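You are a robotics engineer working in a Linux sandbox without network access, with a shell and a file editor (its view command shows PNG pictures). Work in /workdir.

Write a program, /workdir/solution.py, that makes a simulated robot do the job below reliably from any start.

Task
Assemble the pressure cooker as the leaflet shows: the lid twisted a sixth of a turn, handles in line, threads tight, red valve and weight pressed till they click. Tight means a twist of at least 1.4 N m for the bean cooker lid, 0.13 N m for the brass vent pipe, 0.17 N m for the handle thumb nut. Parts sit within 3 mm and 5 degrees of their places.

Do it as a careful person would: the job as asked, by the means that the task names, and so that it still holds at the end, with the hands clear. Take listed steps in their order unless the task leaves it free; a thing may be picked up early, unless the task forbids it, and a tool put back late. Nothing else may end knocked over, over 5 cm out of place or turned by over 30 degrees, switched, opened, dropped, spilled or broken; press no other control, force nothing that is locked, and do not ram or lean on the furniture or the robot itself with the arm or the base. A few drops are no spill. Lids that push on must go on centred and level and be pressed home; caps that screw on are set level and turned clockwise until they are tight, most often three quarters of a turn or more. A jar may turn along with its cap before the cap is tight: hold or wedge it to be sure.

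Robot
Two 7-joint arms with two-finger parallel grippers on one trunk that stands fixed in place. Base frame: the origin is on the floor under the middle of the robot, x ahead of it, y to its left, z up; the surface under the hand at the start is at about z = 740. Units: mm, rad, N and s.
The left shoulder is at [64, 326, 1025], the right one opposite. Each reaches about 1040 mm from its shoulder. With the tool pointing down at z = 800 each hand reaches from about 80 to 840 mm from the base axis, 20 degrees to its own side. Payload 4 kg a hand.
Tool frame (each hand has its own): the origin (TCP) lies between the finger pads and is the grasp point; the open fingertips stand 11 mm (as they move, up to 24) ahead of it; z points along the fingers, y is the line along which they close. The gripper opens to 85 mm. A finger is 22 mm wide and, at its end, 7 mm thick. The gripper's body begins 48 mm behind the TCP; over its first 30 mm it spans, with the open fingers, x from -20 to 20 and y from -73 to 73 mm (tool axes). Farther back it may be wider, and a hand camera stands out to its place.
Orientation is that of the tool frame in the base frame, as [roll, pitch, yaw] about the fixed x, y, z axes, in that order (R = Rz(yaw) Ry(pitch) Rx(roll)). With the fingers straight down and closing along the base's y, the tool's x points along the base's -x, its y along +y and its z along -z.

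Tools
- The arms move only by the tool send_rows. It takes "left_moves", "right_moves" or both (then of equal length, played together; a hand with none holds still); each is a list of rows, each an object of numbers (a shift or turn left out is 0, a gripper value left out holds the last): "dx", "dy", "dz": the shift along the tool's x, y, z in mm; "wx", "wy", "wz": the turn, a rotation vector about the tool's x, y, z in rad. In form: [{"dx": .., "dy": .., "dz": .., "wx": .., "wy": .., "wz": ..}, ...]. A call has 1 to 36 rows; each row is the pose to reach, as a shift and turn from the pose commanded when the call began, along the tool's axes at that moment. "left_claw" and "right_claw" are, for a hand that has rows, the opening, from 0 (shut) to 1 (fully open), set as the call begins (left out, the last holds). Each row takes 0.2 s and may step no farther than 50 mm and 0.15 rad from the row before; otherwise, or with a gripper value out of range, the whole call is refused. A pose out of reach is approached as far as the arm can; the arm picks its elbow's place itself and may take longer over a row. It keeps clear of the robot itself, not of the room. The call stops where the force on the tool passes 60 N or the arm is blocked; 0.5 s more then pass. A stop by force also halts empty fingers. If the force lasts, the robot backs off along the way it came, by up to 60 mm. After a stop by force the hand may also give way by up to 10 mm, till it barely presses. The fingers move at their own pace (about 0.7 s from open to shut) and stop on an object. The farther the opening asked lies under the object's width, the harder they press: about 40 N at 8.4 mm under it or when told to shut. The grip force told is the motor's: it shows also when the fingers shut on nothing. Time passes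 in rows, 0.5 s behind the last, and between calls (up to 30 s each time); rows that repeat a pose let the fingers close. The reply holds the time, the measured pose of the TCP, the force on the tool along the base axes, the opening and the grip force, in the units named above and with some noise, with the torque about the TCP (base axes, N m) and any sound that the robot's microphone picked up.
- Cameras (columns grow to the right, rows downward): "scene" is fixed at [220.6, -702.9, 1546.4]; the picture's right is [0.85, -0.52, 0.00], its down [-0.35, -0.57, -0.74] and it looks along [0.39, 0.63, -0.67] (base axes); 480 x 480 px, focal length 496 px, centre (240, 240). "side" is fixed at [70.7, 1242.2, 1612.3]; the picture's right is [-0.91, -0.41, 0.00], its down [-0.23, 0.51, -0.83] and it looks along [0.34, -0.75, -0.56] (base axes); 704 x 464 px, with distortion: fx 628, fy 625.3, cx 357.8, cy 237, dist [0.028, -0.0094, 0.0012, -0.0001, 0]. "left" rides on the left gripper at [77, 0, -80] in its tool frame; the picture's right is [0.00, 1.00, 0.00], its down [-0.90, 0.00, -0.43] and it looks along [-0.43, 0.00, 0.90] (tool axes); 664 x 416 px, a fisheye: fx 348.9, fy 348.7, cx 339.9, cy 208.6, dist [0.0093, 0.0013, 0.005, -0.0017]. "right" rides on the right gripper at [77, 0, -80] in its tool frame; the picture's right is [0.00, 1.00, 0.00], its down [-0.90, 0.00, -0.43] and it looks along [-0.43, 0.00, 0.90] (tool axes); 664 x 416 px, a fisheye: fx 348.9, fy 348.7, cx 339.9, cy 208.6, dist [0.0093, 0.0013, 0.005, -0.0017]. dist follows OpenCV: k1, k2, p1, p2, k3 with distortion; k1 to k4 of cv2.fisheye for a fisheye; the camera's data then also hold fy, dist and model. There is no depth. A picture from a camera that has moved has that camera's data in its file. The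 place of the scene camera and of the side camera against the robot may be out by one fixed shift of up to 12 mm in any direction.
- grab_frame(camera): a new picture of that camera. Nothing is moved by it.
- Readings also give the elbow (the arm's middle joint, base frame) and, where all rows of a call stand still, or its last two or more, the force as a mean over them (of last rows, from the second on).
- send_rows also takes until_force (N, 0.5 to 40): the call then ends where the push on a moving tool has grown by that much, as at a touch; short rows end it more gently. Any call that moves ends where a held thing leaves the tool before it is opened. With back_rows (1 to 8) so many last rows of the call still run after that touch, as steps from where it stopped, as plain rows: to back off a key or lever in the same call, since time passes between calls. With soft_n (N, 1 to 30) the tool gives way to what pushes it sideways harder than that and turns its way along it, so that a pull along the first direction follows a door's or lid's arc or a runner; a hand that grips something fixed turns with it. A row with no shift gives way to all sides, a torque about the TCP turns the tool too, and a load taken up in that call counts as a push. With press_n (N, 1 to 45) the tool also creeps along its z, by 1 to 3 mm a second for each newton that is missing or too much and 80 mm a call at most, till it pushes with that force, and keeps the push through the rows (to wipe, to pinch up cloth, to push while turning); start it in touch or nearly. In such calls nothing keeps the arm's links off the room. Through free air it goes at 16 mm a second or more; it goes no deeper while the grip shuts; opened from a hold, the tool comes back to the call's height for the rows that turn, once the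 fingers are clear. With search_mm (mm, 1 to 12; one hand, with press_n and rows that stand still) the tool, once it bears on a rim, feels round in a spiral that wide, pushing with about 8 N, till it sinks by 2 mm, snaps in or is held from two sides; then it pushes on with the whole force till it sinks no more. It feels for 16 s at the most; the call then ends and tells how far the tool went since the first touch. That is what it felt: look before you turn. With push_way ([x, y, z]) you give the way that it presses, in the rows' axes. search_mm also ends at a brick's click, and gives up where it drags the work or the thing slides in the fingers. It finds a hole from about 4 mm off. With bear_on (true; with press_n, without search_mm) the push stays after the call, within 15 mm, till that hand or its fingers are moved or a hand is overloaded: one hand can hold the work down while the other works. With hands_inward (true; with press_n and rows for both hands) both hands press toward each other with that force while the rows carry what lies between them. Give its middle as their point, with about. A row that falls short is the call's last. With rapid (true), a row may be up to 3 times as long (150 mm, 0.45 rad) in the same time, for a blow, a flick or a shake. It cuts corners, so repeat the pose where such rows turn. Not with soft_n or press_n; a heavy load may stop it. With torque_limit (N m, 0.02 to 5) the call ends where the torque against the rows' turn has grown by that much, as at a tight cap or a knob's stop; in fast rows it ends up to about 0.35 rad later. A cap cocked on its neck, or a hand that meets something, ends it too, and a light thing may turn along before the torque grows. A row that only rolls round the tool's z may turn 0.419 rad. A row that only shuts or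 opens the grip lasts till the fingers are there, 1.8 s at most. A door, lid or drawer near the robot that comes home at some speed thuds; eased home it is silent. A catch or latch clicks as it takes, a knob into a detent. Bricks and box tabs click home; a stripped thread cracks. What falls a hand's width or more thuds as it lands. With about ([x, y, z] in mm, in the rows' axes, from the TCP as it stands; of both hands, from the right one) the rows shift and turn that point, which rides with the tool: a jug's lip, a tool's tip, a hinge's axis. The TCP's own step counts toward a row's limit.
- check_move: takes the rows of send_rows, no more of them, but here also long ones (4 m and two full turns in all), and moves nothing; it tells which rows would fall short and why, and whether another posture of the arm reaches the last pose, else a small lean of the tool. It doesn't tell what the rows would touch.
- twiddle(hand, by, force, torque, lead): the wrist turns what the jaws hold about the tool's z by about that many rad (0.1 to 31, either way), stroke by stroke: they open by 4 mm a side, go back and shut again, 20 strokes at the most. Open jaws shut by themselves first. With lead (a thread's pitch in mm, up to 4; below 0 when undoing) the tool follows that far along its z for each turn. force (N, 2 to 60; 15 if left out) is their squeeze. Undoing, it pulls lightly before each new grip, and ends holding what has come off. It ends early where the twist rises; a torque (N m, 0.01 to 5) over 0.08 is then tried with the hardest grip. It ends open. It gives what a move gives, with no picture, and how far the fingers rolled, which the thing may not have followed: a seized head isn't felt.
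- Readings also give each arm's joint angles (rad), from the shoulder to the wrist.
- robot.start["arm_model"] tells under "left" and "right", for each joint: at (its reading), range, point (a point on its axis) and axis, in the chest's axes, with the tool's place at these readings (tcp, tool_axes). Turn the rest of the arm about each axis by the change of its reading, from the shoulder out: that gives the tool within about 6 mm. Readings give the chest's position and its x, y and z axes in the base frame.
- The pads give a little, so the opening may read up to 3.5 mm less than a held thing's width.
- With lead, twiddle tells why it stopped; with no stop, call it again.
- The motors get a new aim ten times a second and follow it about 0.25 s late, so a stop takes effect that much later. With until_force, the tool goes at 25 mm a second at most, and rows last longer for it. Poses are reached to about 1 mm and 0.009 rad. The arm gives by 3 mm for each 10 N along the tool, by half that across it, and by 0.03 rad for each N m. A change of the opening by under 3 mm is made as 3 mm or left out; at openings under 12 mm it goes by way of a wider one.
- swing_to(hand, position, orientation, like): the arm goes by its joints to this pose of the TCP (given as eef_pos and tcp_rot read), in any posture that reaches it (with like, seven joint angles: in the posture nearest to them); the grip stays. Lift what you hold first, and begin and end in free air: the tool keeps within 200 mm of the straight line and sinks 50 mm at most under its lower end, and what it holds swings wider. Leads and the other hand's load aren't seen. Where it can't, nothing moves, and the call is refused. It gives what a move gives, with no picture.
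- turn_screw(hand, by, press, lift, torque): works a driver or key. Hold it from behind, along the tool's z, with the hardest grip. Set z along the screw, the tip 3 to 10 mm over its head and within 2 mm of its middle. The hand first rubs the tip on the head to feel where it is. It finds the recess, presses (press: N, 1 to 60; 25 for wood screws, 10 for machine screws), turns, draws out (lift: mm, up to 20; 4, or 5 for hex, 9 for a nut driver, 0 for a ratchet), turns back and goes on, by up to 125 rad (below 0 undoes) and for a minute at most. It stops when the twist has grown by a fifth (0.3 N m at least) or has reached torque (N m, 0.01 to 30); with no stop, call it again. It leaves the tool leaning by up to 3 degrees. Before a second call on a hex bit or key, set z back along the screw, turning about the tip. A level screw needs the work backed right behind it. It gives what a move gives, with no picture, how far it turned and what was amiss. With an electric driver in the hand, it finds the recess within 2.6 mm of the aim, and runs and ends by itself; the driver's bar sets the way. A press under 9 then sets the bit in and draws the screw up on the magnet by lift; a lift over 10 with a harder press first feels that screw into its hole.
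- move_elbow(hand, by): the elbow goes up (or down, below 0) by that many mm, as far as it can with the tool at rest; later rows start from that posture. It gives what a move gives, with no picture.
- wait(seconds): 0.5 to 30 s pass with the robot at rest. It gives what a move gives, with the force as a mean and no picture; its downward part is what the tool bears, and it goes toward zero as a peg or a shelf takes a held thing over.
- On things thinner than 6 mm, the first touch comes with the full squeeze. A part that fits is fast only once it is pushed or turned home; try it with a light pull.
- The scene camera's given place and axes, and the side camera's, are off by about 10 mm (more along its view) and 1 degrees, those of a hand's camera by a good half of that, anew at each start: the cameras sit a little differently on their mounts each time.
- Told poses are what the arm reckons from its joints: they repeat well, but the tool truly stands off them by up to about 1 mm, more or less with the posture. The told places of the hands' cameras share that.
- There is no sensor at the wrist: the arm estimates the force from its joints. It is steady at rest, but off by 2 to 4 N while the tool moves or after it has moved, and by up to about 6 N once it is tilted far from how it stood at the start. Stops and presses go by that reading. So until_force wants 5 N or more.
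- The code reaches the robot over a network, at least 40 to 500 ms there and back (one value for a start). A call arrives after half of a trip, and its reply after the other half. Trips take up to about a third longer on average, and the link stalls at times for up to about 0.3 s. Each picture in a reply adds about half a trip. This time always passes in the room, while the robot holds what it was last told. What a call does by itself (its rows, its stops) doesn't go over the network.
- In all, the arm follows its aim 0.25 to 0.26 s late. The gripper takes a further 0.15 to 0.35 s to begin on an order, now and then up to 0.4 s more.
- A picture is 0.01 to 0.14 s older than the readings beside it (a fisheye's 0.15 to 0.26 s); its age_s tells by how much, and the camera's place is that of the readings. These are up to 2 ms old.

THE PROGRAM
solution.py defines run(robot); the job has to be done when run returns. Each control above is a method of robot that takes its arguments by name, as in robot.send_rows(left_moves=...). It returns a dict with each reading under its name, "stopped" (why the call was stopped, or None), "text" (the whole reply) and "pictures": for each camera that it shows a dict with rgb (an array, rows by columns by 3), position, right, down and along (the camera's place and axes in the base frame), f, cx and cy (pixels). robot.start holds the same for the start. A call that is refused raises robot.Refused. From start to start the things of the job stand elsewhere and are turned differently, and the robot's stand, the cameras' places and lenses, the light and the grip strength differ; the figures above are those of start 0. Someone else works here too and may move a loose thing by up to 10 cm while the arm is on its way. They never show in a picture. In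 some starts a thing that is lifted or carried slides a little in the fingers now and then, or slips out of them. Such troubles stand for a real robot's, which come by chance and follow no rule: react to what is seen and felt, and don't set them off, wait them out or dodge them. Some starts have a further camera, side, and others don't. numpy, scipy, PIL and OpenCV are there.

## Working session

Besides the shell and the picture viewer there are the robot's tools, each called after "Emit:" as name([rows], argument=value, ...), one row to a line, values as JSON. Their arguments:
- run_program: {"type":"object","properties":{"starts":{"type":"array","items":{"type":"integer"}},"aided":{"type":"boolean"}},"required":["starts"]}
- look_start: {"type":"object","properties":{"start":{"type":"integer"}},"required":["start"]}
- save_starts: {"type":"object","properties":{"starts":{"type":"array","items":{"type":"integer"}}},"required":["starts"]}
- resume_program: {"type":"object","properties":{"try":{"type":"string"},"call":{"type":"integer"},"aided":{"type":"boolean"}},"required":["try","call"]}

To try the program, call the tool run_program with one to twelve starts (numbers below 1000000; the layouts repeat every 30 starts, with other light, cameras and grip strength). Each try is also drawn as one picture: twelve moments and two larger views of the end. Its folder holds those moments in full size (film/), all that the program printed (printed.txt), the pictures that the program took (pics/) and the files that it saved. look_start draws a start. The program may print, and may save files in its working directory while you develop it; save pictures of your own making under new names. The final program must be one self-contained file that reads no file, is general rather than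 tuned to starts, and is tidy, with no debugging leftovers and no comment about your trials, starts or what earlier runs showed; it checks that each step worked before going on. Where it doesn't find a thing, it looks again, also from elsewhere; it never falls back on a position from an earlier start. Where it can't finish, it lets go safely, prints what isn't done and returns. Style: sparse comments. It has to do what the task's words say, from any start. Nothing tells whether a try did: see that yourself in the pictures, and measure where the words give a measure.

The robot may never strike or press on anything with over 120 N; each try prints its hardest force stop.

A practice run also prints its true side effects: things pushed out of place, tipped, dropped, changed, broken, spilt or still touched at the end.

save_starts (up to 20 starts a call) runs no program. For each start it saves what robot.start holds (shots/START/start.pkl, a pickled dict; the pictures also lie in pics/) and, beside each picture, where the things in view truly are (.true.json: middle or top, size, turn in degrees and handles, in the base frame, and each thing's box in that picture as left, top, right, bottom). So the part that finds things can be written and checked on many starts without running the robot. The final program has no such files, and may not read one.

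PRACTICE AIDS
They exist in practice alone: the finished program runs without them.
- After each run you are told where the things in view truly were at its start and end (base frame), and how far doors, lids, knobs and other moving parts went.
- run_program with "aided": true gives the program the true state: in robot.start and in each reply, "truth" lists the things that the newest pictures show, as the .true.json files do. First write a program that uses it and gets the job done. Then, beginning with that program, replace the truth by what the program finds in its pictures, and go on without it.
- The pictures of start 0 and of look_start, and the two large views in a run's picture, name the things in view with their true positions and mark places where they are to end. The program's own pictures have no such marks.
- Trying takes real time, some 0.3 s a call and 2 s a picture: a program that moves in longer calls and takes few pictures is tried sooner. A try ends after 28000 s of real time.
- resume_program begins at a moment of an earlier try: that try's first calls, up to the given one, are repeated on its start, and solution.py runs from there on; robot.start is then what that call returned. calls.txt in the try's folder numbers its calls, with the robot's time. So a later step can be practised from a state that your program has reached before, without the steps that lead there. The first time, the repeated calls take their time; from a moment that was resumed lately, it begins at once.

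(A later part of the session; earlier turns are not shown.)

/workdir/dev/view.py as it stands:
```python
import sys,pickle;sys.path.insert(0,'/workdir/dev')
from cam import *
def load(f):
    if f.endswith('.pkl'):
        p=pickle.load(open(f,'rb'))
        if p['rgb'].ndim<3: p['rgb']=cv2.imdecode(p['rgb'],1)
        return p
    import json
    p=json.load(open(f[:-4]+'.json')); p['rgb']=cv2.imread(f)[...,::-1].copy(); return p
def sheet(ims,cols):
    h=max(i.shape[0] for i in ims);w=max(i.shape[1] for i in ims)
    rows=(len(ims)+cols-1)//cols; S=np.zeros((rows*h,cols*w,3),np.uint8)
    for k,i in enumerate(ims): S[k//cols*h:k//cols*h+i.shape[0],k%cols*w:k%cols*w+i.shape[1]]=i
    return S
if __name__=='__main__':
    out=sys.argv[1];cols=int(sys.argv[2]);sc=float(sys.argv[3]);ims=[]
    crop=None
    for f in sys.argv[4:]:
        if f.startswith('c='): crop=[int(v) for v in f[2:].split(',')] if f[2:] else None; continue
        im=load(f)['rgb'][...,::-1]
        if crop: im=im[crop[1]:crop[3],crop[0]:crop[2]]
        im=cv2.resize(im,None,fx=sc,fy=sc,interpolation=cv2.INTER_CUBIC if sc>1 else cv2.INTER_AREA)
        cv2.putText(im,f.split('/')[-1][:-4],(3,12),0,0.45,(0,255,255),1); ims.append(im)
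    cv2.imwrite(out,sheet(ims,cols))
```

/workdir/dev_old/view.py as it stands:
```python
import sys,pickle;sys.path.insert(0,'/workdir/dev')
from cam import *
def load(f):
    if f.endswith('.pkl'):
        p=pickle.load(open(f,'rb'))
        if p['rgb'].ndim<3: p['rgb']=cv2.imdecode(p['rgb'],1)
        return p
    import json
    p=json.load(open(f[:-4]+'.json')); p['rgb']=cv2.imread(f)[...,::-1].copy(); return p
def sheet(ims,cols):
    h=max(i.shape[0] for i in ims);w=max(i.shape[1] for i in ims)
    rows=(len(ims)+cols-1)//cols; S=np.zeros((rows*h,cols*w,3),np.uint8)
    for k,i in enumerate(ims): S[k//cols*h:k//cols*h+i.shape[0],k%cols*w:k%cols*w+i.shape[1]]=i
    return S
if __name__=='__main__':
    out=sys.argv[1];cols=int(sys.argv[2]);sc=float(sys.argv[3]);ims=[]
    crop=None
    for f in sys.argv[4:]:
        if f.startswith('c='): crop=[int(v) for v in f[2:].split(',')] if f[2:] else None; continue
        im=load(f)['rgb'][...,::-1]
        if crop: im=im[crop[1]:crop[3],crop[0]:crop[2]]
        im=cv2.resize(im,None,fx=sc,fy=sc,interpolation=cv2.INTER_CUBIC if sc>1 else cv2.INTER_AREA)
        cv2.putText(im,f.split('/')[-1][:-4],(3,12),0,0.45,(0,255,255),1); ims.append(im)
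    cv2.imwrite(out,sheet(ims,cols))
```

```bash
cd /workdir; W=220 dev/L 051 126 600 660 | head -120; cat dev/L; cat dev/lib.py
```

```text
  #600 1508.5 send r {'claw': 0.61} p[590.9,-206.1,910.5] F[-0.9,0.1,1.8] M[-0.43,-0.15,-0.05] g52.0/0.1 
  #601 1509.4 send r  p[590.9,-206.1,910.4] F[-0.9,0.1,1.7] M[-0.42,-0.15,-0.05] g52.0/0.1 
  #602 1511.6 send l  p[581.6,18.7,987.4] F[0.1,-0.7,-1.7] M[-0.03,0.1,-0.03] g35.2/0.1 
  #603 1513.8 send r  p[590.5,-206.3,970.6] F[-0.5,-0.1,1.9] M[-0.26,-0.32,0.02] g52.0/0.1 
  #604 1518.2 send r  p[428.4,-459.0,1078.8] F[1.6,-0.8,2.0] M[0.12,0.13,0.01] g52.0/0.0 
  #605 1519.2 swin r  p[430.0,-460.0,1079.9] F[0.5,-0.7,2.1] M[0.0,-0.09,-0.08] g52.0/0.0 
  #606 1523.4 send l {'claw': 1.0} p[581.9,18.1,977.6] F[0.2,0.2,-0.5] M[-0.23,0.14,-0.01] g85.1/0.0 
  #607 look left
  #608 1527.5 send l {'claw': 1.0} p[581.8,18.7,977.8] F[0.2,0.1,-2.3] M[-0.13,0.07,0.0] g85.1/0.0 
  #609 look left
  #610 1531.7 send l {'claw': 1.0} p[582.0,18.6,977.7] F[0.6,1.0,-1.2] M[-0.4,0.24,0.14] g85.1/0.0 
  #611 look left
   examine lid: [582.6  18.6 855.8] yaw -87.6 tilt 0.0 err [-0.4 -0.4  0.8] 0.4 [#611 t1531.7]
   miss pipe 0.1 -0.3
   miss pipe 0.1 -0.3
== mount weight [#611 t1531.7]
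   miss weight inf -141.7
   miss weight inf -141.7
== insert weight [#611 t1531.7]
  #612 1541.5 send l  p[446.2,414.1,1068.5] F[0.7,0.7,-1.3] M[-0.28,0.24,-0.03] g85.1/0.0 
  #613 1543.1 send l  p[430.5,459.9,1079.7] F[0.7,0.2,-1.0] M[-0.24,0.24,-0.15] g85.1/0.0 
  #614 1544.3 swin l  p[430.3,460.1,1079.8] F[-0.5,1.4,-0.9] M[-0.4,0.08,-0.05] g85.1/0.1 
  #615 1549.3 send r {'claw': 1.0} p[590.6,-316.6,850.9] F[0.1,0.1,1.5] M[-0.35,-0.09,0.09] g85.1/0.0 
  #616 look right
  #617 1553.5 send r {'claw': 1.0} p[591.3,-316.4,917.0] F[0.4,-0.7,1.0] M[0.02,-0.15,0.0] g85.1/0.1 
  #618 look right
  #619 1558.0 send r {'claw': 1.0} p[590.5,-317.1,826.4] F[0.6,-0.1,1.0] M[-0.16,0.01,-0.07] g85.1/0.0 
  #620 look right
   examine weight: [ 590.9 -317.2  771.2] yaw 177.2 tilt 180.0 err [-0.1 -0.2 -0.8] [#620 t1558.0]
  #621 1564.7 send r {'claw': 0.56} p[590.1,-317.9,911.3] F[1.7,-0.7,1.2] M[-0.01,0.16,-0.18] g48.1/0.0 
  #622 1565.5 send r {'claw': 0.56} p[590.2,-317.8,911.4] F[1.6,-0.8,1.2] M[0.0,0.16,-0.19] g48.1/0.0 right hand out of reach,approached as far as the arm can: row 1 (row 1: joint 6 at its end (1 is at the shoulder); sho
Setback: the right arm fell short.
== recover  [#622 t1565.5]
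  #623 1566.4 send l  p[430.2,460.1,1079.8] F[0.1,0.6,-1.0] M[-0.26,0.27,0.03] g85.1/0.1 
  #624 1567.4 send r  p[590.2,-317.8,911.4] F[1.8,-0.7,1.1] M[0.0,0.18,-0.19] g48.1/0.1 
  #625 1568.6 send r {'claw': 0.73} p[590.2,-317.8,911.4] F[1.6,-0.8,1.1] M[0.0,0.17,-0.2] g62.1/0.0 
  #626 1569.5 send r  p[590.2,-317.8,911.4] F[1.6,-0.9,1.2] M[0.02,0.17,-0.2] g62.1/0.2 
  #627 1570.7 send r  p[589.2,-317.5,929.3] F[0.1,-1.2,1.8] M[0.12,-0.23,-0.26] g62.1/0.0 right hand out of reach,approached as far as the arm can: row 3 (row 3: joint 6 at its end (1 is at the shoulder); short by 4.0 mm
Setback: the right arm fell short.
== mount weight [#627 t1570.7]
   miss weight inf -143.1
   miss weight inf -143.1
== insert weight [#627 t1570.7]
  #628 1577.2 send r {'claw': 1.0} p[592.8,-318.1,821.1] F[1.3,-2.1,1.3] M[0.14,-0.05,-0.06] g85.1/0.0 
  #629 look right
  #630 1581.6 send r {'claw': 1.0} p[590.6,-316.8,914.9] F[1.1,-0.5,1.5] M[-0.24,-0.04,-0.05] g85.1/0.0 
  #631 look right
  #632 1585.7 send r {'claw': 1.0} p[590.5,-317.4,850.2] F[-0.4,-1.8,-0.6] M[0.04,0.0,0.08] g85.1/0.0 
  #633 look right
   examine weight: [ 590.8 -317.2  770.9] yaw -162.5 tilt 180.0 err [-0.2 -0.2 -1. ] [#633 t1585.7]
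  #634 1592.5 send r {'claw': 0.56} p[584.3,-317.5,929.3] F[1.0,-0.8,0.5] M[-0.05,-0.07,0.11] g48.1/0.0 
  #635 1593.2 send r {'claw': 0.56} p[583.2,-316.8,929.1] F[1.1,-1.1,0.8] M[-0.01,-0.03,0.08] g48.1/0.0 right hand out of reach,approached as far as the arm can: row 1 (row 1: joint 6 at its end (1 is at the shoulder); s
Setback: the right arm fell short.
== recover  [#635 t1593.2]
  #636 1594.2 send l  p[430.2,460.0,1079.8] F[-0.4,0.0,-1.2] M[-0.12,0.07,-0.1] g85.1/0.2 
  #637 1595.2 send r  p[583.2,-316.9,929.0] F[1.0,-1.1,0.6] M[0.0,-0.04,0.07] g48.1/0.0 
  #638 1596.7 send r {'claw': 0.73} p[583.2,-316.9,929.0] F[1.0,-1.1,0.7] M[0.01,-0.04,0.08] g62.1/0.1 
  #639 1597.7 send r  p[583.2,-317.0,929.0] F[0.9,-1.0,0.7] M[-0.01,-0.05,0.08] g62.1/0.1 
  #640 1598.9 send r  p[582.8,-317.8,946.0] F[1.0,0.7,2.0] M[-0.27,-0.06,0.09] g62.1/0.1 right hand out of reach,approached as far as the arm can: row 3 (row 3: joint 6 at its end (1 is at the shoulder); short by 7.0 mm 
Setback: the right arm fell short.
== mount weight [#640 t1598.9]
   miss weight inf -143.3
   miss weight inf -143.3
== insert weight [#640 t1598.9]
  #641 1605.4 send r {'claw': 1.0} p[593.0,-316.6,845.8] F[-0.2,-0.8,2.5] M[-0.2,0.16,0.13] g85.1/0.0 
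  #642 look right
  #643 1609.6 send r {'claw': 1.0} p[590.3,-318.1,913.9] F[-0.1,-0.9,0.0] M[-0.21,-0.09,-0.01] g85.1/0.0 
  #644 look right
  #645 1613.9 send r {'claw': 1.0} p[591.0,-316.5,825.2] F[0.1,-1.7,-0.2] M[0.03,-0.06,0.02] g85.1/0.0 
  #646 look right
   examine weight: [ 590.9 -317.2  771.4] yaw 176.5 tilt 180.0 err [-0.1 -0.2 -0.6] [#646 t1613.9]
  #647 1621.3 send r {'claw': 0.56} p[589.2,-317.8,909.8] F[-1.0,-1.2,1.4] M[-0.02,-0.17,-0.1] g48.1/0.0 
  #648 1622.2 send r {'claw': 0.56} p[588.1,-317.3,910.5] F[0.0,-0.9,0.8] M[-0.24,-0.03,-0.2] g48.1/0.0 right hand out of reach,approached as far as the arm can: row 1 (row 1: joint 6 at its end (1 is at the shoulder); s
Setback: the right arm fell short.
== recover  [#648 t1622.2]
  #649 1623.2 send l  p[430.2,460.1,1079.8] F[0.0,-0.2,-1.9] M[-0.11,0.1,-0.03] g85.1/0.1 
  #650 1624.1 send r  p[588.1,-317.0,910.5] F[0.0,-0.9,0.7] M[-0.23,-0.03,-0.21] g48.1/0.0 
  #651 1625.3 send r {'claw': 0.73} p[588.1,-317.1,910.5] F[0.0,-1.0,0.9] M[-0.23,-0.04,-0.21] g62.1/0.1 
  #652 1626.3 send r  p[588.1,-317.0,910.5] F[0.1,-1.0,0.8] M[-0.22,-0.03,-0.21] g62.1/0.0 
  #653 1627.5 send r  p[587.5,-317.7,928.6] F[1.5,-0.6,1.5] M[-0.1,-0.14,0.01] g62.1/0.1 right hand out of reach,approached as far as the arm can: row 3 (row 3: joint 6 at its end (1 is at the shoulder); short by 5.0 mm 
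Setback: the right arm fell short.
== mount weight [#653 t1627.5]
   miss weight inf -142.9
   miss weight inf -142.9
== insert weight [#653 t1627.5]
  #654 1633.8 send r {'claw': 1.0} p[592.8,-317.2,821.5] F[0.8,0.3,0.4] M[-0.36,0.13,0.09] g85.1/0.0 
  #655 look right
  #656 1638.2 send r {'claw': 1.0} p[590.9,-316.7,914.6] F[1.0,-1.1,0.1] M[-0.01,0.03,-0.16] g85.1/0.1 
  #657 look right
  #658 1642.3 send r {'claw': 1.0} p[590.2,-317.2,849.8] F[0.3,-1.7,0.3] M[0.13,0.1,-0.02] g85.1/0.1 
  #659 look right
   examine weight: [ 590.7 -317.2  771.1] yaw 177.5 tilt 180.0 err [-0.3 -0.2 -0.8] [#659 t1642.3]
  #660 1649.4 send r {'claw': 0.56} p[590.5,-317.6,910.8] F[0.1,-0.1,2.2] M[-0.1,-0.35,-0.02] g48.1/0.0 
#!/bin/sh
# L run start [from to] : steps only, or all calls between two numbers
f=$(ls -d /workdir/runs/*$1_start$2)/log.txt
if [ -z "$3" ]; then grep -v '^  #' $f | cut -c1-${W:-150}
else awk -v a=$3 -v b=$4 '/^  #/{n=substr($1,2)+0} n>=a && n<=b' $f | sed 's/stopped in row/row/; s/ (left hand)//; s/ (right hand)//; s/left_//; s/right_//; s/{.stopped.*//; s/,.push_way[^]]*]//' | { [ -n "$S" ] && grep -v '^  #' || cat; } | cut -c1-${W:-170}; fi
import sys,pickle,glob,re,time
for f in sorted(glob.glob('/workdir/dev/p[1-9]_*.py')): exec(open(f).read())
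sys.path.insert(0,'/workdir/dev')
from view import load as _load, sheet
np.set_printoptions(precision=1,suppress=True,linewidth=170)
def LV(f):
    p=_load(f); v=View(p,Pose(*p['pose']),Pose(*p['mount']),p['gap']); v.truth=p['truth']; return v
def true_pose(n,T):
    t=T[n]; c=np.array(t['centre'],float); y=t['yaw']*DEG
    off={'pot':71.5,'lid':29,'handle':76.5}.get(n,0)
    return level(at(c-off*way(y),c[2]-t['size'][2]/2),y)
def ps(p): return f"{p.p} yaw {p.yaw/DEG:.1f} tilt {p.tilt/DEG:.1f}"
```

```bash
cd /workdir; cat dev/t_sim.py; cat dev/full.py; cat dev/dbg.py; cat dev/res.py; cat dev/e5.py
```

```text
exec(open('/workdir/dev/lib.py').read())
from multiprocessing import Pool
import builtins
START=pickle.load(open(sorted(glob.glob('/workdir/shots/*/start.pkl'))[0],'rb'))
LAY=pickle.load(open('/workdir/dev/layouts.pkl','rb'))
class Fake: start=START
_pose=Arm.pose.fget
Arm.pose=property(lambda s: s.aim if hasattr(s,'aim') else _pose(s))
Arm.gap=property(lambda s: s.load.width if s.load else 40)
def _move(s,*g,**k): s.aim=g[-1]; return {'stopped':None}
Arm.move=_move; Arm.jaws=lambda s,o:o; Arm.rest=lambda s,*a,**k:None; Arm.swing=lambda s,p:None
def room_for(J,name,pose):
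    c=pose(SHAPES[name].cloud); o=J.scene.points(name); o=o[o[:,2]<max(c[:,2].max(),TABLE+15)+2]
    m=middle(name,pose) if name!='pot' else pose.p
    pts=c[:,:2] if name in SMALL else m[None,:2]+[[-45,0]]
    if (pts<J.table[0]+3).any() or (pts>J.table[1]+[50,-3]).any(): return False
    for n in ('pot','lid'):
        if n!=name and n in J.scene.poses and np.linalg.norm(c[:,:2]-J.scene.poses[n].p[:2],axis=1).min()<(90 if J.scene.poses[n].p[2]>800 or n=='pot' else 108): return False
    return nearest(c[::3,:2],o[:,:2])>4
class Sim(Assembly):
    def locate(s,name,*a,**k): return s.scene.poses[name]
    def travel(s,arm,goal,*a,**k): arm.aim=goal
    def check_load(s,arm): return arm.load.pose
    def reach_for(s,name,planner):
        s.picks+=1
        if s.picks==s.when and s.mode=='move':
            for _ in range(30):
                p=s.scene.poses[name]; q=(p+way(s.rng.uniform(0,7))*s.rng.uniform(30,100))
                if name in SMALL and p.tilt<1: q=level(q.p,q.yaw)
                if name in SMALL: q=q+UP*(TABLE-q(SHAPES[name].cloud)[:,2].min())
                if room_for(s,name,q): s.scene.poses[name]=q; s.log.append(f'MOVED {name}{q.p[:2].round()}'); break
        plan=planner()
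        if s.picks>32: raise Trouble('too many')
        if plan is None: s.stuck.add(name); raise Trouble(f'no grip on {name}')
        plan.arm.aim=plan.grip; plan.arm.load=Load(name,plan.grip.inv@s.scene.poses.pop(name),plan.width)
        s.log.append(plan.arm.name[0]+':'+name+('' if plan.final else '~'))
        return plan
    def release(s,arm,opening,pose):
        if arm.load.name in('pot','lid') and pose.p[2]>800 or arm.load.name=='pot': s.log.append(f'{pose.p[:2].round()}/{pose.yaw/DEG:.0f}')
        n=arm.load.name
        if n not in ('pot','lid'):
            a=pose.axis; to=UP*np.sign(a[2]) if abs(a[2])>0.9 or n not in ('pipe','valve','weight') else unit(at(a,0))
            pose=pose.turned(turn_of(turn_onto(a,to)),middle(n,pose)); pose=pose+UP*(TABLE-pose(SHAPES[n].cloud)[:,2].min())
            s.log.append(f'>{middle(n,pose)[:2].round()}' + ('' if pose.tilt<.1 else f'{pose.tilt/DEG:.0f}'))
        super().release(arm,opening,pose)
    def seal(s):
        arm=s.fetch('ring',seat_poses('ring',s.ready_pot())); arm.load=None
        s.scene.poses['ring']=s.scene.poses['pot']+UP*POT_LEDGE; s.scene.attach('ring','pot')
    def close(s):
        seat=s.ready_pot()@level(UP*LID_Z,LID_TURN); arm=s.fetch('lid',[seat]); arm.load=None
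        s.scene.poses['lid']=s.scene.poses['pot']+UP*LID_Z; s.scene.attach('pot','lid')
    def mount(s,name):
        home=level([SEATS[name].x,0,SEATS[name].home])
        arm=s.fetch(name,seat_poses(name,s.ready_pot())); arm.load=None; lid=s.scene.poses['lid']
        if s.mode=='drop' and name==s.victim:
            s.victim=None
            for _ in range(200):
                R=turn(UP*s.rng.uniform(0,7))@turn([0,s.rng.choice([0,90] if name in('pipe','valve','weight') else [0])*DEG,0])
                q=Pose(at(lid.p,TABLE)+way(s.rng.uniform(0,7))*s.rng.uniform(110,230),R); q=q+UP*(TABLE-q(SHAPES[name].cloud)[:,2].min())
                if room_for(s,name,q): break
            s.scene.poses[name]=q; s.log.append(f'DROP {name}{q.p[:2].round()}'); raise Trouble('dropped')
        s.scene.poses[name]=lid@home; s.scene.attach(name,'lid')
def make(n,seed=0):
    J=Sim(Fake); L=LAY[n]; J.scene.poses={k:Pose(*p) for k,p in L['poses'].items()}; J.table=L['table']; J.scene.leaflet=Pose(*L['leaflet'])
    J.rng=np.random.default_rng(seed*100+n); J.picks=0; J.log=[]; J.mode=None if not seed else 'move' if seed%2 else 'drop'
    J.when=J.rng.integers(1,11); J.victim=J.rng.choice(list(SEATS)); return J
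def one(a):
    global print
    J=make(*a); t=time.time(); print=lambda x:J.log.append('!'+x[9:-1].replace('there is ','').replace('the ',''))
    ok=all(J.attempt(st) for st in [J.place_pot,J.seal,J.close]+[functools.partial(J.mount,n) for n in SEATS])
    line=f"{a} {'ok' if ok else 'FAIL'} {time.time()-t:.0f}s {J.picks}"
    if not ok or VERB: line+=' '+' '.join(J.log).replace('. ',' ').replace('.]',']')[:VERB or 420]
    if not ok or VERB or J.picks>19: builtins.print(line,flush=True)
    return ok,J.picks,time.time()-t
VERB=0
if __name__=='__main__':
    VERB=int(sys.argv[1]); jobs=eval(sys.argv[2]); r=np.array(Pool(2).map(one,jobs,1)); builtins.print(len(r),r.mean(0).round(3).tolist(),r.max(0))


def _wrap(cls, name, before=None, after=None):
    f = getattr(cls, name)
    def g(self, *a, **k):
        if before: before(self, *a, **k)
        r = f(self, *a, **k)
        if after: after(self, r, *a, **k)
        return r
    setattr(cls, name, g)
def _short(a): return ' '.join(x if isinstance(x, str) else x.name for x in a if isinstance(x, (str, Arm)))
def _clock(self): return f"[#{_N[0]} t{self.link.readings.get('clock')}]"
def _tr(n):
    t = TRUTH.get(n)
    return f"true c{t['centre']} s{t['size']} yaw {t.get('yaw')}" if t else ''
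def _err(self, n, pose):
    if n not in TRUTH: return ''
    t = TRUTH[n]; c = pose(SHAPES[n].cloud)
    if n in SMALL: d = (c.min(0)+c.max(0))/2 - t['centre']; return f"err {d}"
    tp = true_pose(n); return f"err {pose.p - tp.p} {wrap(pose.yaw - tp.yaw)/DEG:.1f}"
for _n in ('survey','place_pot','seal','close','set_lid','twist_lid','mount','insert','shift','recover','put','tighten','press','push_home','sweep'):
    _wrap(Assembly, _n, before=lambda self, *a, _n=_n, **k: print(f"== {_n} {_short(a)} {_clock(self)}"))
_wrap(Assembly, 'examine', after=lambda self, r, n, *a, **k: print(f"   examine {n}: " + (f"{ps(r[0])} {_err(self, n, r[0])}" if r[0] else f"NONE leads {[ps(p) for p in r[1]]} guess {ps(a[0])} {_tr(n)}"), _clock(self)))
_wrap(Assembly, 'survey', after=lambda self, r: [print(f"   {n}: {ps(p)} {_err(self, n, p)}") for n, p in self.scene.poses.items()])
_wrap(Assembly, 'plan_pot', after=lambda self, r: print(f"   plan_pot {ps(r[0])} {r[1]}"))
_wrap(Assembly, 'reach_for', after=lambda self, r, n, *a: print(f"   grip {n} {r.arm.name} {ps(r.grip)} w{r.width} o{r.opening} final {r.final} gap {r.arm.gap} held {ps(r.arm.load.pose)}", _clock(self)))
_wrap(Assembly, 'check_load', after=lambda self, r, arm: print(f"   load {ps(r)} {_err(self, arm.load.name, arm.pose @ r)}", _clock(self)))
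_wrap(Assembly, 'view_closed_pot', after=lambda self, r: print(f'   closed {r/DEG:.1f} pot', _err(self, 'pot', self.scene.poses['pot'])))
_wrap(Assembly, 'feel', after=lambda self, r, *a: print(f"   feel -> {r:.1f}", _clock(self)))
_wrap(Assembly, 'miss', after=lambda self, r, n: print(f"   miss {n} {r[0]:.1f} {r[1]:.1f}"))
import time as _time, traceback as _tb, builtins as _b
_LOG = open('log.txt', 'w', buffering=1); _KEEP = []
def print(*a, **k):
    line = ' '.join(map(str, a)); _LOG.write(line + '\n')
    if line.startswith(('Setback', 'Not done', 'The cooker')): _KEEP.append(f"#{_N[0]} " + line.replace('Setback: ', '').replace('; the commanded pose is now the measured one', '').replace('was stopped: stopped in row', 'row')[:110])
def _verdict():
    if 'lid' not in TRUTH: return ''
    pot, lid = true_pose('pot'), true_pose('lid'); out = [f"lid {norm((lid.p-pot.p)[:2]):.0f}/{lid.p[2]-pot.p[2]-116:.0f}/{wrap(lid.yaw-pot.yaw)/DEG:.0f}"]
    for n, s in SEATS.items():
        q = lid.inv(true_pose(n).p); out.append(f"{n[:3]} {math.hypot(q[0]-s.x, q[1]):.0f}/{q[2]-s.home:.0f}")
    return ' '.join(out)
_wr = Assembly.wrench
def _wrench(arm, torque, opening):
    seq, send = [], arm.send
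    def s2(rows, *a, **k):
        r = send(rows, *a, **k)
        if len(rows) == 3 and rows[0]['wz'] == 0.05: seq.append(round(100 * arm.read('moment')[2]))
        if 'heard' in r['text']: seq.append(re.search('heard:.*', r['text'])[0])
        return r
    arm.send = s2; QUIET[0] = True
    try: r = _wr(arm, OVER or torque, opening)
    finally: del arm.send; QUIET[0] = False
    print('   wrench', r, ' '.join(map(str, seq[:5])), '|', ' '.join(map(str, seq[5:])))
    return r or (OVER and max(x for x in seq if not isinstance(x, str)) > 35)
Assembly.wrench = staticmethod(_wrench); OVER = 0
_run = run
def run(robot):
    t0 = _time.process_time()
    try: _run(robot)
    except Exception: _LOG.write(_tb.format_exc()); _KEEP.append(_tb.format_exc()[-600:])
    _b.print('\n'.join(_KEEP[-12:])); _b.print('cpu', round(_time.process_time() - t0), _verdict())


import pickle as _pk, os as _os
np.set_printoptions(precision=1, suppress=True, linewidth=170)
TRUTH = {}; QUIET = [False]
_N = [0]
NAMES = {'bean cooker pot':'pot','bean cooker lid':'lid','cooker sealing ring':'ring','valve board':'board','cooker lid handle':'handle','handle thumb nut':'nut','red safety valve':'valve','valve washer':'washer','brass vent pipe':'pipe','valve weight':'weight','pressure cooker leaflet':'leaflet'}
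def _note(rep):
    for t in rep.get('truth') or []: TRUTH[NAMES.get(t['name'],t['name'])] = t
_call = Link.call
def _logged(self, name, **a):
    if not TRUTH: _note(self.robot.start)
    rep = _call(self, name, **a); _N[0] += 1; _note(rep)
    if name != 'grab_frame':
        h = a.get('hand') or ('left' if 'left_moves' in a else 'right')
        extra = {k: (round(v,2) if isinstance(v,float) else v) for k, v in a.items() if not k.endswith('moves') and k not in ('hand','position','orientation','like','about')}
        known = ('clock','left_','right_','chest','left joints allow','right joints allow')
        text = ' | '.join(l for l in rep.get('text','').split('\n') if not l.startswith(known))
        text = text.replace('the commanded pose now lies on the row\'s line, as far along as the tool got','').replace('the force on the tool changed by as much as was asked','FORCE')
        if name == 'twiddle': text += str({k: v for k, v in rep.items() if not k.startswith(known) and k not in ('text','truth','pictures')})
        if h+'_eef_pos' in rep and not QUIET[0]:
            print(f"  #{_N[0]} {rep['clock']} {name[:4]} {h[0]} {extra or ''} p{rep[h+'_eef_pos']} F{rep[h+'_ft_force']} M{rep[h+'_moment']} g{rep[h+'_finger_gap']}/{rep[h+'_grasp_force']} {text}".replace(', ',','))
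    return rep
Link.call = _logged
_look = Arm.look
def _saved(self):
    v = _look(self); v.n = _N[0]; picture = self.link.readings['pictures'][self.name]
    _pk.dump(dict(picture, rgb=cv2.imencode('.jpg',picture['rgb'],[cv2.IMWRITE_JPEG_QUALITY,98,cv2.IMWRITE_JPEG_SAMPLING_FACTOR,cv2.IMWRITE_JPEG_SAMPLING_FACTOR_444])[1], pose=(self.pose.p, self.pose.R), mount=(self.mount.p, self.mount.R), gap=self.gap, truth=dict(TRUTH), hand=self.name), open(f'v{_N[0]:04d}.pkl', 'wb'))
    if not QUIET[0]: print(f'  #{_N[0]} look {self.name}')
    return v
Arm.look = _saved
def true_pose(n, T=None):
    t = (T or TRUTH)[n]; c = np.array(t['centre'], float); y = t['yaw']*DEG
    off = {'pot':71.5,'lid':29,'handle':76.5}.get(n,0)
    return level(at(c-off*way(y), c[2]-t['size'][2]/2), y)
def ps(p): return f"{p.p} yaw {p.yaw/DEG:.1f} tilt {p.tilt/DEG:.1f}"

_send = Arm.send
def _sent(self, *a, **k):
    r = _send(self, *a, **k); m = self.pose.p - self.aim.p
    if SHOWMISS: print('      miss', m, turn_of(self.pose.R @ self.aim.R.T)*1000)
    return r
Arm.send = _sent
SHOWMISS = False

def resumed(robot, joined):
    J = Assembly(robot)
    for a in J.arms:
        a.jaws(max(a.gap, 40)); a.go(raised(a, a.aim + UP*60, 1000)); a.swing(a.home)
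    for a in J.arms: a.calibrate()
    J.link.call('grab_frame', camera='scene')
    J.table = table_area(J.sweep())
    for n in KINDS: J.scene.poses[n] = true_pose(n) if n in TRUTH else true_pose('pot') + UP*117
    J.scene.poses['lid'] += UP*1
    for n in joined: J.scene.attach(n, 'pot' if n == 'ring' else 'lid')
    return J

def _run(robot):
    L = Link(robot); arm = Arm(L, 'left')
    def show(tag):
        L.call('grab_frame', camera='left'); t = TRUTH['handle']
        _KEEP.append(f"{tag} {arm.pose.inv(t['centre'])} {t.get('tilt')} {t['size']} yaw {t['yaw']}")
    show('gripped')
    arm.go(arm.aim + UP * 20, arm.aim + UP * 45, step=10); show('lifted')
    arm.go(arm.aim + UP * 160, step=30); show('high')
    arm.go(arm.aim + np.array([80, -350, 0]), step=30); show('carried')
```

```bash
cd /workdir; ls runs | tr '\n' ' '; echo; W=200 dev/L 051 122 110 134
```

```text
002_start1 004_start0 005_start0 007_start0 007_start1 007_start4 007_start7 008_start0 008_start1 008_start4 008_start7 009_start0 010_start0 011_start0 012_start0 013_start0 014_start0 015_start0 016_start0 017_start0 017_start4 017_start7 018_start4 019_start4 020_start4 021_start4 022_start4 023_start4 024_start4 025_start4 026_start4 027_start4 028_start4 029_start4 030_start4 030_start9 031_start4 032_start4 033_start4 034_start4 035_start0 036_start60 036_start61 037_start62 037_start63 037_start64 037_start65 037_start66 037_start67 037_start68 037_start69 037_start70 037_start71 037_start72 037_start73 038_start74 038_start75 038_start76 038_start77 038_start78 038_start79 038_start80 038_start81 038_start82 039_start83 039_start84 039_start85 039_start86 039_start87 039_start88 039_start89 039_start90 039_start91 040_start4 041_start4 041_start7 042_start4 042_start7 043_start7 044_start7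 045_start7 046_start0 046_start1 046_start10 046_start11 046_start12 046_start13 046_start2 046_start3 046_start5 046_start6 046_start8 046_start9 047_start0 047_start10 048_start0 048_start10 049_start14 049_start15 049_start16 049_start17 049_start18 049_start19 049_start20 049_start21 049_start22 049_start23 049_start24 049_start25 050_start18 051_start121 051_start122 051_start123 051_start124 051_start125 051_start126 051_start127 051_start128 051_start129 051_start131 051_start132 051_start133 
  #110 288.1 send r {'claw': 0.31} p[715.9,-382.3,835.5] F[0.8,-1.2,1.2] M[0.08,0.0,0.08] g26.0/0.1 
  #111 290.8 send r {'claw': 0.31} p[699.4,-370.9,812.9] F[1.3,-0.6,-2.1] M[0.09,0.13,-0.18] g26.0/0.0 
  #112 look right
  #113 293.1 send r  p[699.0,-370.8,792.2] F[1.6,0.1,1.8] M[-0.09,0.27,0.06] g26.0/0.1 
  #114 295.8 send r {'until_force': 9} p[699.1,-370.8,768.1] F[0.7,0.6,0.4] M[0.0,0.24,0.24] g26.0/0.0 
  #115 297.4 send r {'claw': 0.0} p[699.2,-371.0,768.4] F[0.4,0.0,0.4] M[0.01,0.24,0.21] g9.5/38.0 
  #116 298.7 send r  p[699.2,-370.8,768.4] F[0.7,0.3,0.1] M[0.05,0.22,0.22] g9.5/37.7 
   grip ring right [ 699.6 -370.7  767.7] yaw 60.0 tilt 180.0 w10 o26 final True gap 9.5 held [ 0.3 93.  27.6] yaw 60.0 tilt 179.9 [#116 t298.7]
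  #117 300.9 send r  p[699.9,-370.9,813.2] F[0.3,1.1,-1.8] M[-0.05,-0.02,0.01] g9.5/37.9 
  #118 305.3 send r  p[589.3,-45.8,1012.2] F[0.1,1.9,-1.3] M[-0.41,-0.04,-0.02] g9.2/37.9 
  #119 look right
  #120 310.3 send r  p[589.5,-45.1,1013.6] F[0.4,-0.5,-0.3] M[0.1,0.02,0.12] g9.2/38.3 
  #121 look right
  #122 315.3 send r  p[589.9,-45.1,1013.1] F[2.2,0.8,-1.5] M[-0.08,0.32,-0.19] g9.2/37.5 
  #123 look right
   examine pot: [589.   25.4 740.9] yaw -83.1 tilt 0.0 err [-0.3  0.4  1.4] -0.1 [#123 t315.3]
  #124 320.6 send r  p[526.1,-4.9,964.1] F[2.3,0.4,-0.4] M[-0.11,0.37,0.08] g0.0/28.8 row 17: the held thing left the tool; the commanded pose is now the measured one
Setback: the right arm was stopped: row 17: the held thing left the tool; the commanded pose is now the measured one.
== recover  [#124 t320.6]
  #125 321.9 send l  p[429.9,459.9,1080.0] F[-1.6,0.2,1.1] M[-0.11,-0.31,-0.01] g84.8/0.1 
  #126 323.2 send r  p[526.1,-4.7,964.3] F[2.0,0.4,-0.3] M[-0.1,0.31,0.06] g0.0/28.7 
  #127 324.9 send r {'claw': 0.35} p[526.1,-4.7,964.3] F[2.0,0.5,-0.4] M[-0.12,0.32,0.05] g30.0/0.0 
  #128 326.2 send r  p[526.1,-4.7,964.3] F[2.1,0.3,-0.1] M[-0.07,0.31,0.06] g30.0/0.1 
  #129 328.9 send r  p[525.8,-5.1,1024.2] F[2.4,-0.7,-1.8] M[0.22,0.32,-0.12] g30.0/0.1 
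  #130 332.8 send r  p[429.7,-459.6,1079.9] F[1.4,-0.7,0.5] M[0.05,0.22,0.05] g30.0/0.0 
  #131 334.0 swin r  p[429.6,-459.6,1079.9] F[1.5,-0.6,0.4] M[0.04,0.23,0.06] g30.0/0.1 
== seal  [#131 t334.0]
  #132 341.4 send r {'claw': 1.0} p[584.9,-90.5,908.8] F[0.6,0.9,-0.2] M[-0.11,0.13,-0.12] g85.2/0.0 
  #133 343.1 send r {'claw': 1.0} p[593.5,-68.2,899.2] F[1.4,0.0,0.6] M[0.12,0.11,-0.04] g85.2/0.0 
  #134 look right
```

```bash
cd /workdir; for f in runs/04[0-9]_*/log.txt runs/05*/log.txt; do grep -H -i "left the tool\|leaves\|slipped\|not held" $f | grep -v "^.*Setback: the .* arm was" | cut -c6-200 | sed 's/F\[.*g/ g/' ; done | head -70
```

```text
042_start4/log.txt:Setback: the valve is not held as it was taken.
042_start4/log.txt:  #459 1142.0 send r  p[594.5,-231.6,972.0]  g left t
046_start0/log.txt:  #381 975.2 send r  p[554.0,-382.4,817.5]  g left the tool; the commanded pose is now 
046_start0/log.txt:  #409 1034.2 send r  p[555.1,-378.2,799.0]  g left the tool; the commanded pose is no
046_start0/log.txt:Setback: the washer is not held as it was taken.
046_start0/log.txt:  #565 1382.1 send r {'right_claw': 0.0} p[555.0,-360.3,764.1]  g left the tool; the c
046_start1/log.txt:  #153 337.3 send l  p[739.9,403.6,939.1]  g left the tool; the commanded pose is now t
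046_start1/log.txt:  #228 484.2 send r {'right_claw': 0.61} p[612.7,-165.7,844.9]  g left the tool; the co
046_start1/log.txt:  #529 1277.5 send r  p[526.5,-372.3,972.3]  g left the tool; the commande
046_start1/log.txt:  #660 1638.9 send r  p[618.2,-397.0,949.3]  g left the tool; the commanded 
046_start1/log.txt:  #688 1696.8 send r  p[738.1,-459.1,813.9]  g left the tool; the commanded pose is now 
046_start10/log.txt:  #213 471.1 send l  p[554.8,34.6,918.3]  g left the tool; the commanded pose is now the
046_start11/log.txt:  #201 418.3 send l  p[575.3,-71.7,921.8]  g left the tool; the commanded pose is now
046_start12/log.txt:  #618 1636.8 send r  p[657.5,-233.4,946.3]  g left the tool; the comma
046_start12/log.txt:Setback: the weight is not held as it was taken.
046_start13/log.txt:  #552 1328.2 send l  p[593.1,445.3,1058.0]  g left the tool; the commanded
046_start13/log.txt:  #598 1416.0 send l  p[588.1,472.6,810.1]  g left the tool; the commanded pose is now th
046_start5/log.txt:  #101 242.3 send r  p[692.5,-244.5,877.5]  g left the tool; the commanded pose is now 
046_start5/log.txt:  #266 600.1 send l  p[684.1,380.8,846.5]  g left the tool; the commanded pose is now t
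046_start5/log.txt:  #427 951.4 send r  p[602.1,-382.3,925.3]  g left the tool; the commande
046_start6/log.txt:  #278 620.9 send l  p[572.2,-39.0,922.8]  g left the tool; the commanded pose is now 
046_start6/log.txt:  #342 755.3 send l  p[517.8,296.0,812.0]  g left the tool; the commanded pose is now the
046_start6/log.txt:  #793 1828.4 send r  p[507.3,-562.4,816.7]  g left the tool; the commanded pose is now
046_start6/log.txt:  #1063 2530.7 send r  p[613.5,-433.0,1025.2]  g left the tool; the comman
046_start9/log.txt:  #271 628.8 send l  p[580.5,12.5,923.1]  g left the tool; the commanded pose is now th
048_start10/log.txt:  #134 290.0 send r {'right_claw': 0.24} p[540.7,-435.0,767.1]  g left the tool; the c
049_start14/log.txt:Setback: the handle is not held as it was taken.
049_start16/log.txt:  #248 508.6 send l  p[570.8,266.1,919.5]  g left the tool; the commanded pose is now the 
049_start17/log.txt:  #272 595.0 send l  p[551.5,202.1,936.0]  g left the tool; the commanded p
049_start22/log.txt:  #491 1278.2 send r  p[759.6,-187.9,807.7]  g left the tool; the commanded pose is now
051_start122/log.txt:  #124 320.6 send r  p[526.1,-4.9,964.1]  g left the tool; the commanded pose is now 
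051_start124/log.txt:  #461 1253.7 send r  p[567.0,-442.7,823.0]  g left the tool; the commanded pose is no
051_start125/log.txt:  #135 326.9 send l  p[646.8,249.3,993.3]  g left the tool; the comma
051_start125/log.txt:  #241 554.0 send l  p[441.5,136.6,811.8]  g left the tool; the commanded pose is now
051_start125/log.txt:  #628 1702.3 send r  p[532.2,-505.4,825.0]  g left the tool; the commanded pose is n
051_start126/log.txt:  #265 553.2 send l  p[500.3,232.2,805.0]  g left the tool; the commanded pose is now the
051_start127/log.txt:  #509 1355.4 send r  p[573.0,-245.9,991.8]  g left the tool; the com
051_start127/log.txt:  #627 1729.1 send r  p[494.7,-570.0,818.8]  g left the tool; the commanded pose is n
051_start128/log.txt:  #71 170.0 send r  p[552.0,-2.0,811.2]  g left the tool; the commanded pose is now th
051_start128/log.txt:  #503 1295.9 send r  p[540.1,-631.1,932.0]  g left the tool; the commanded pose is no
```

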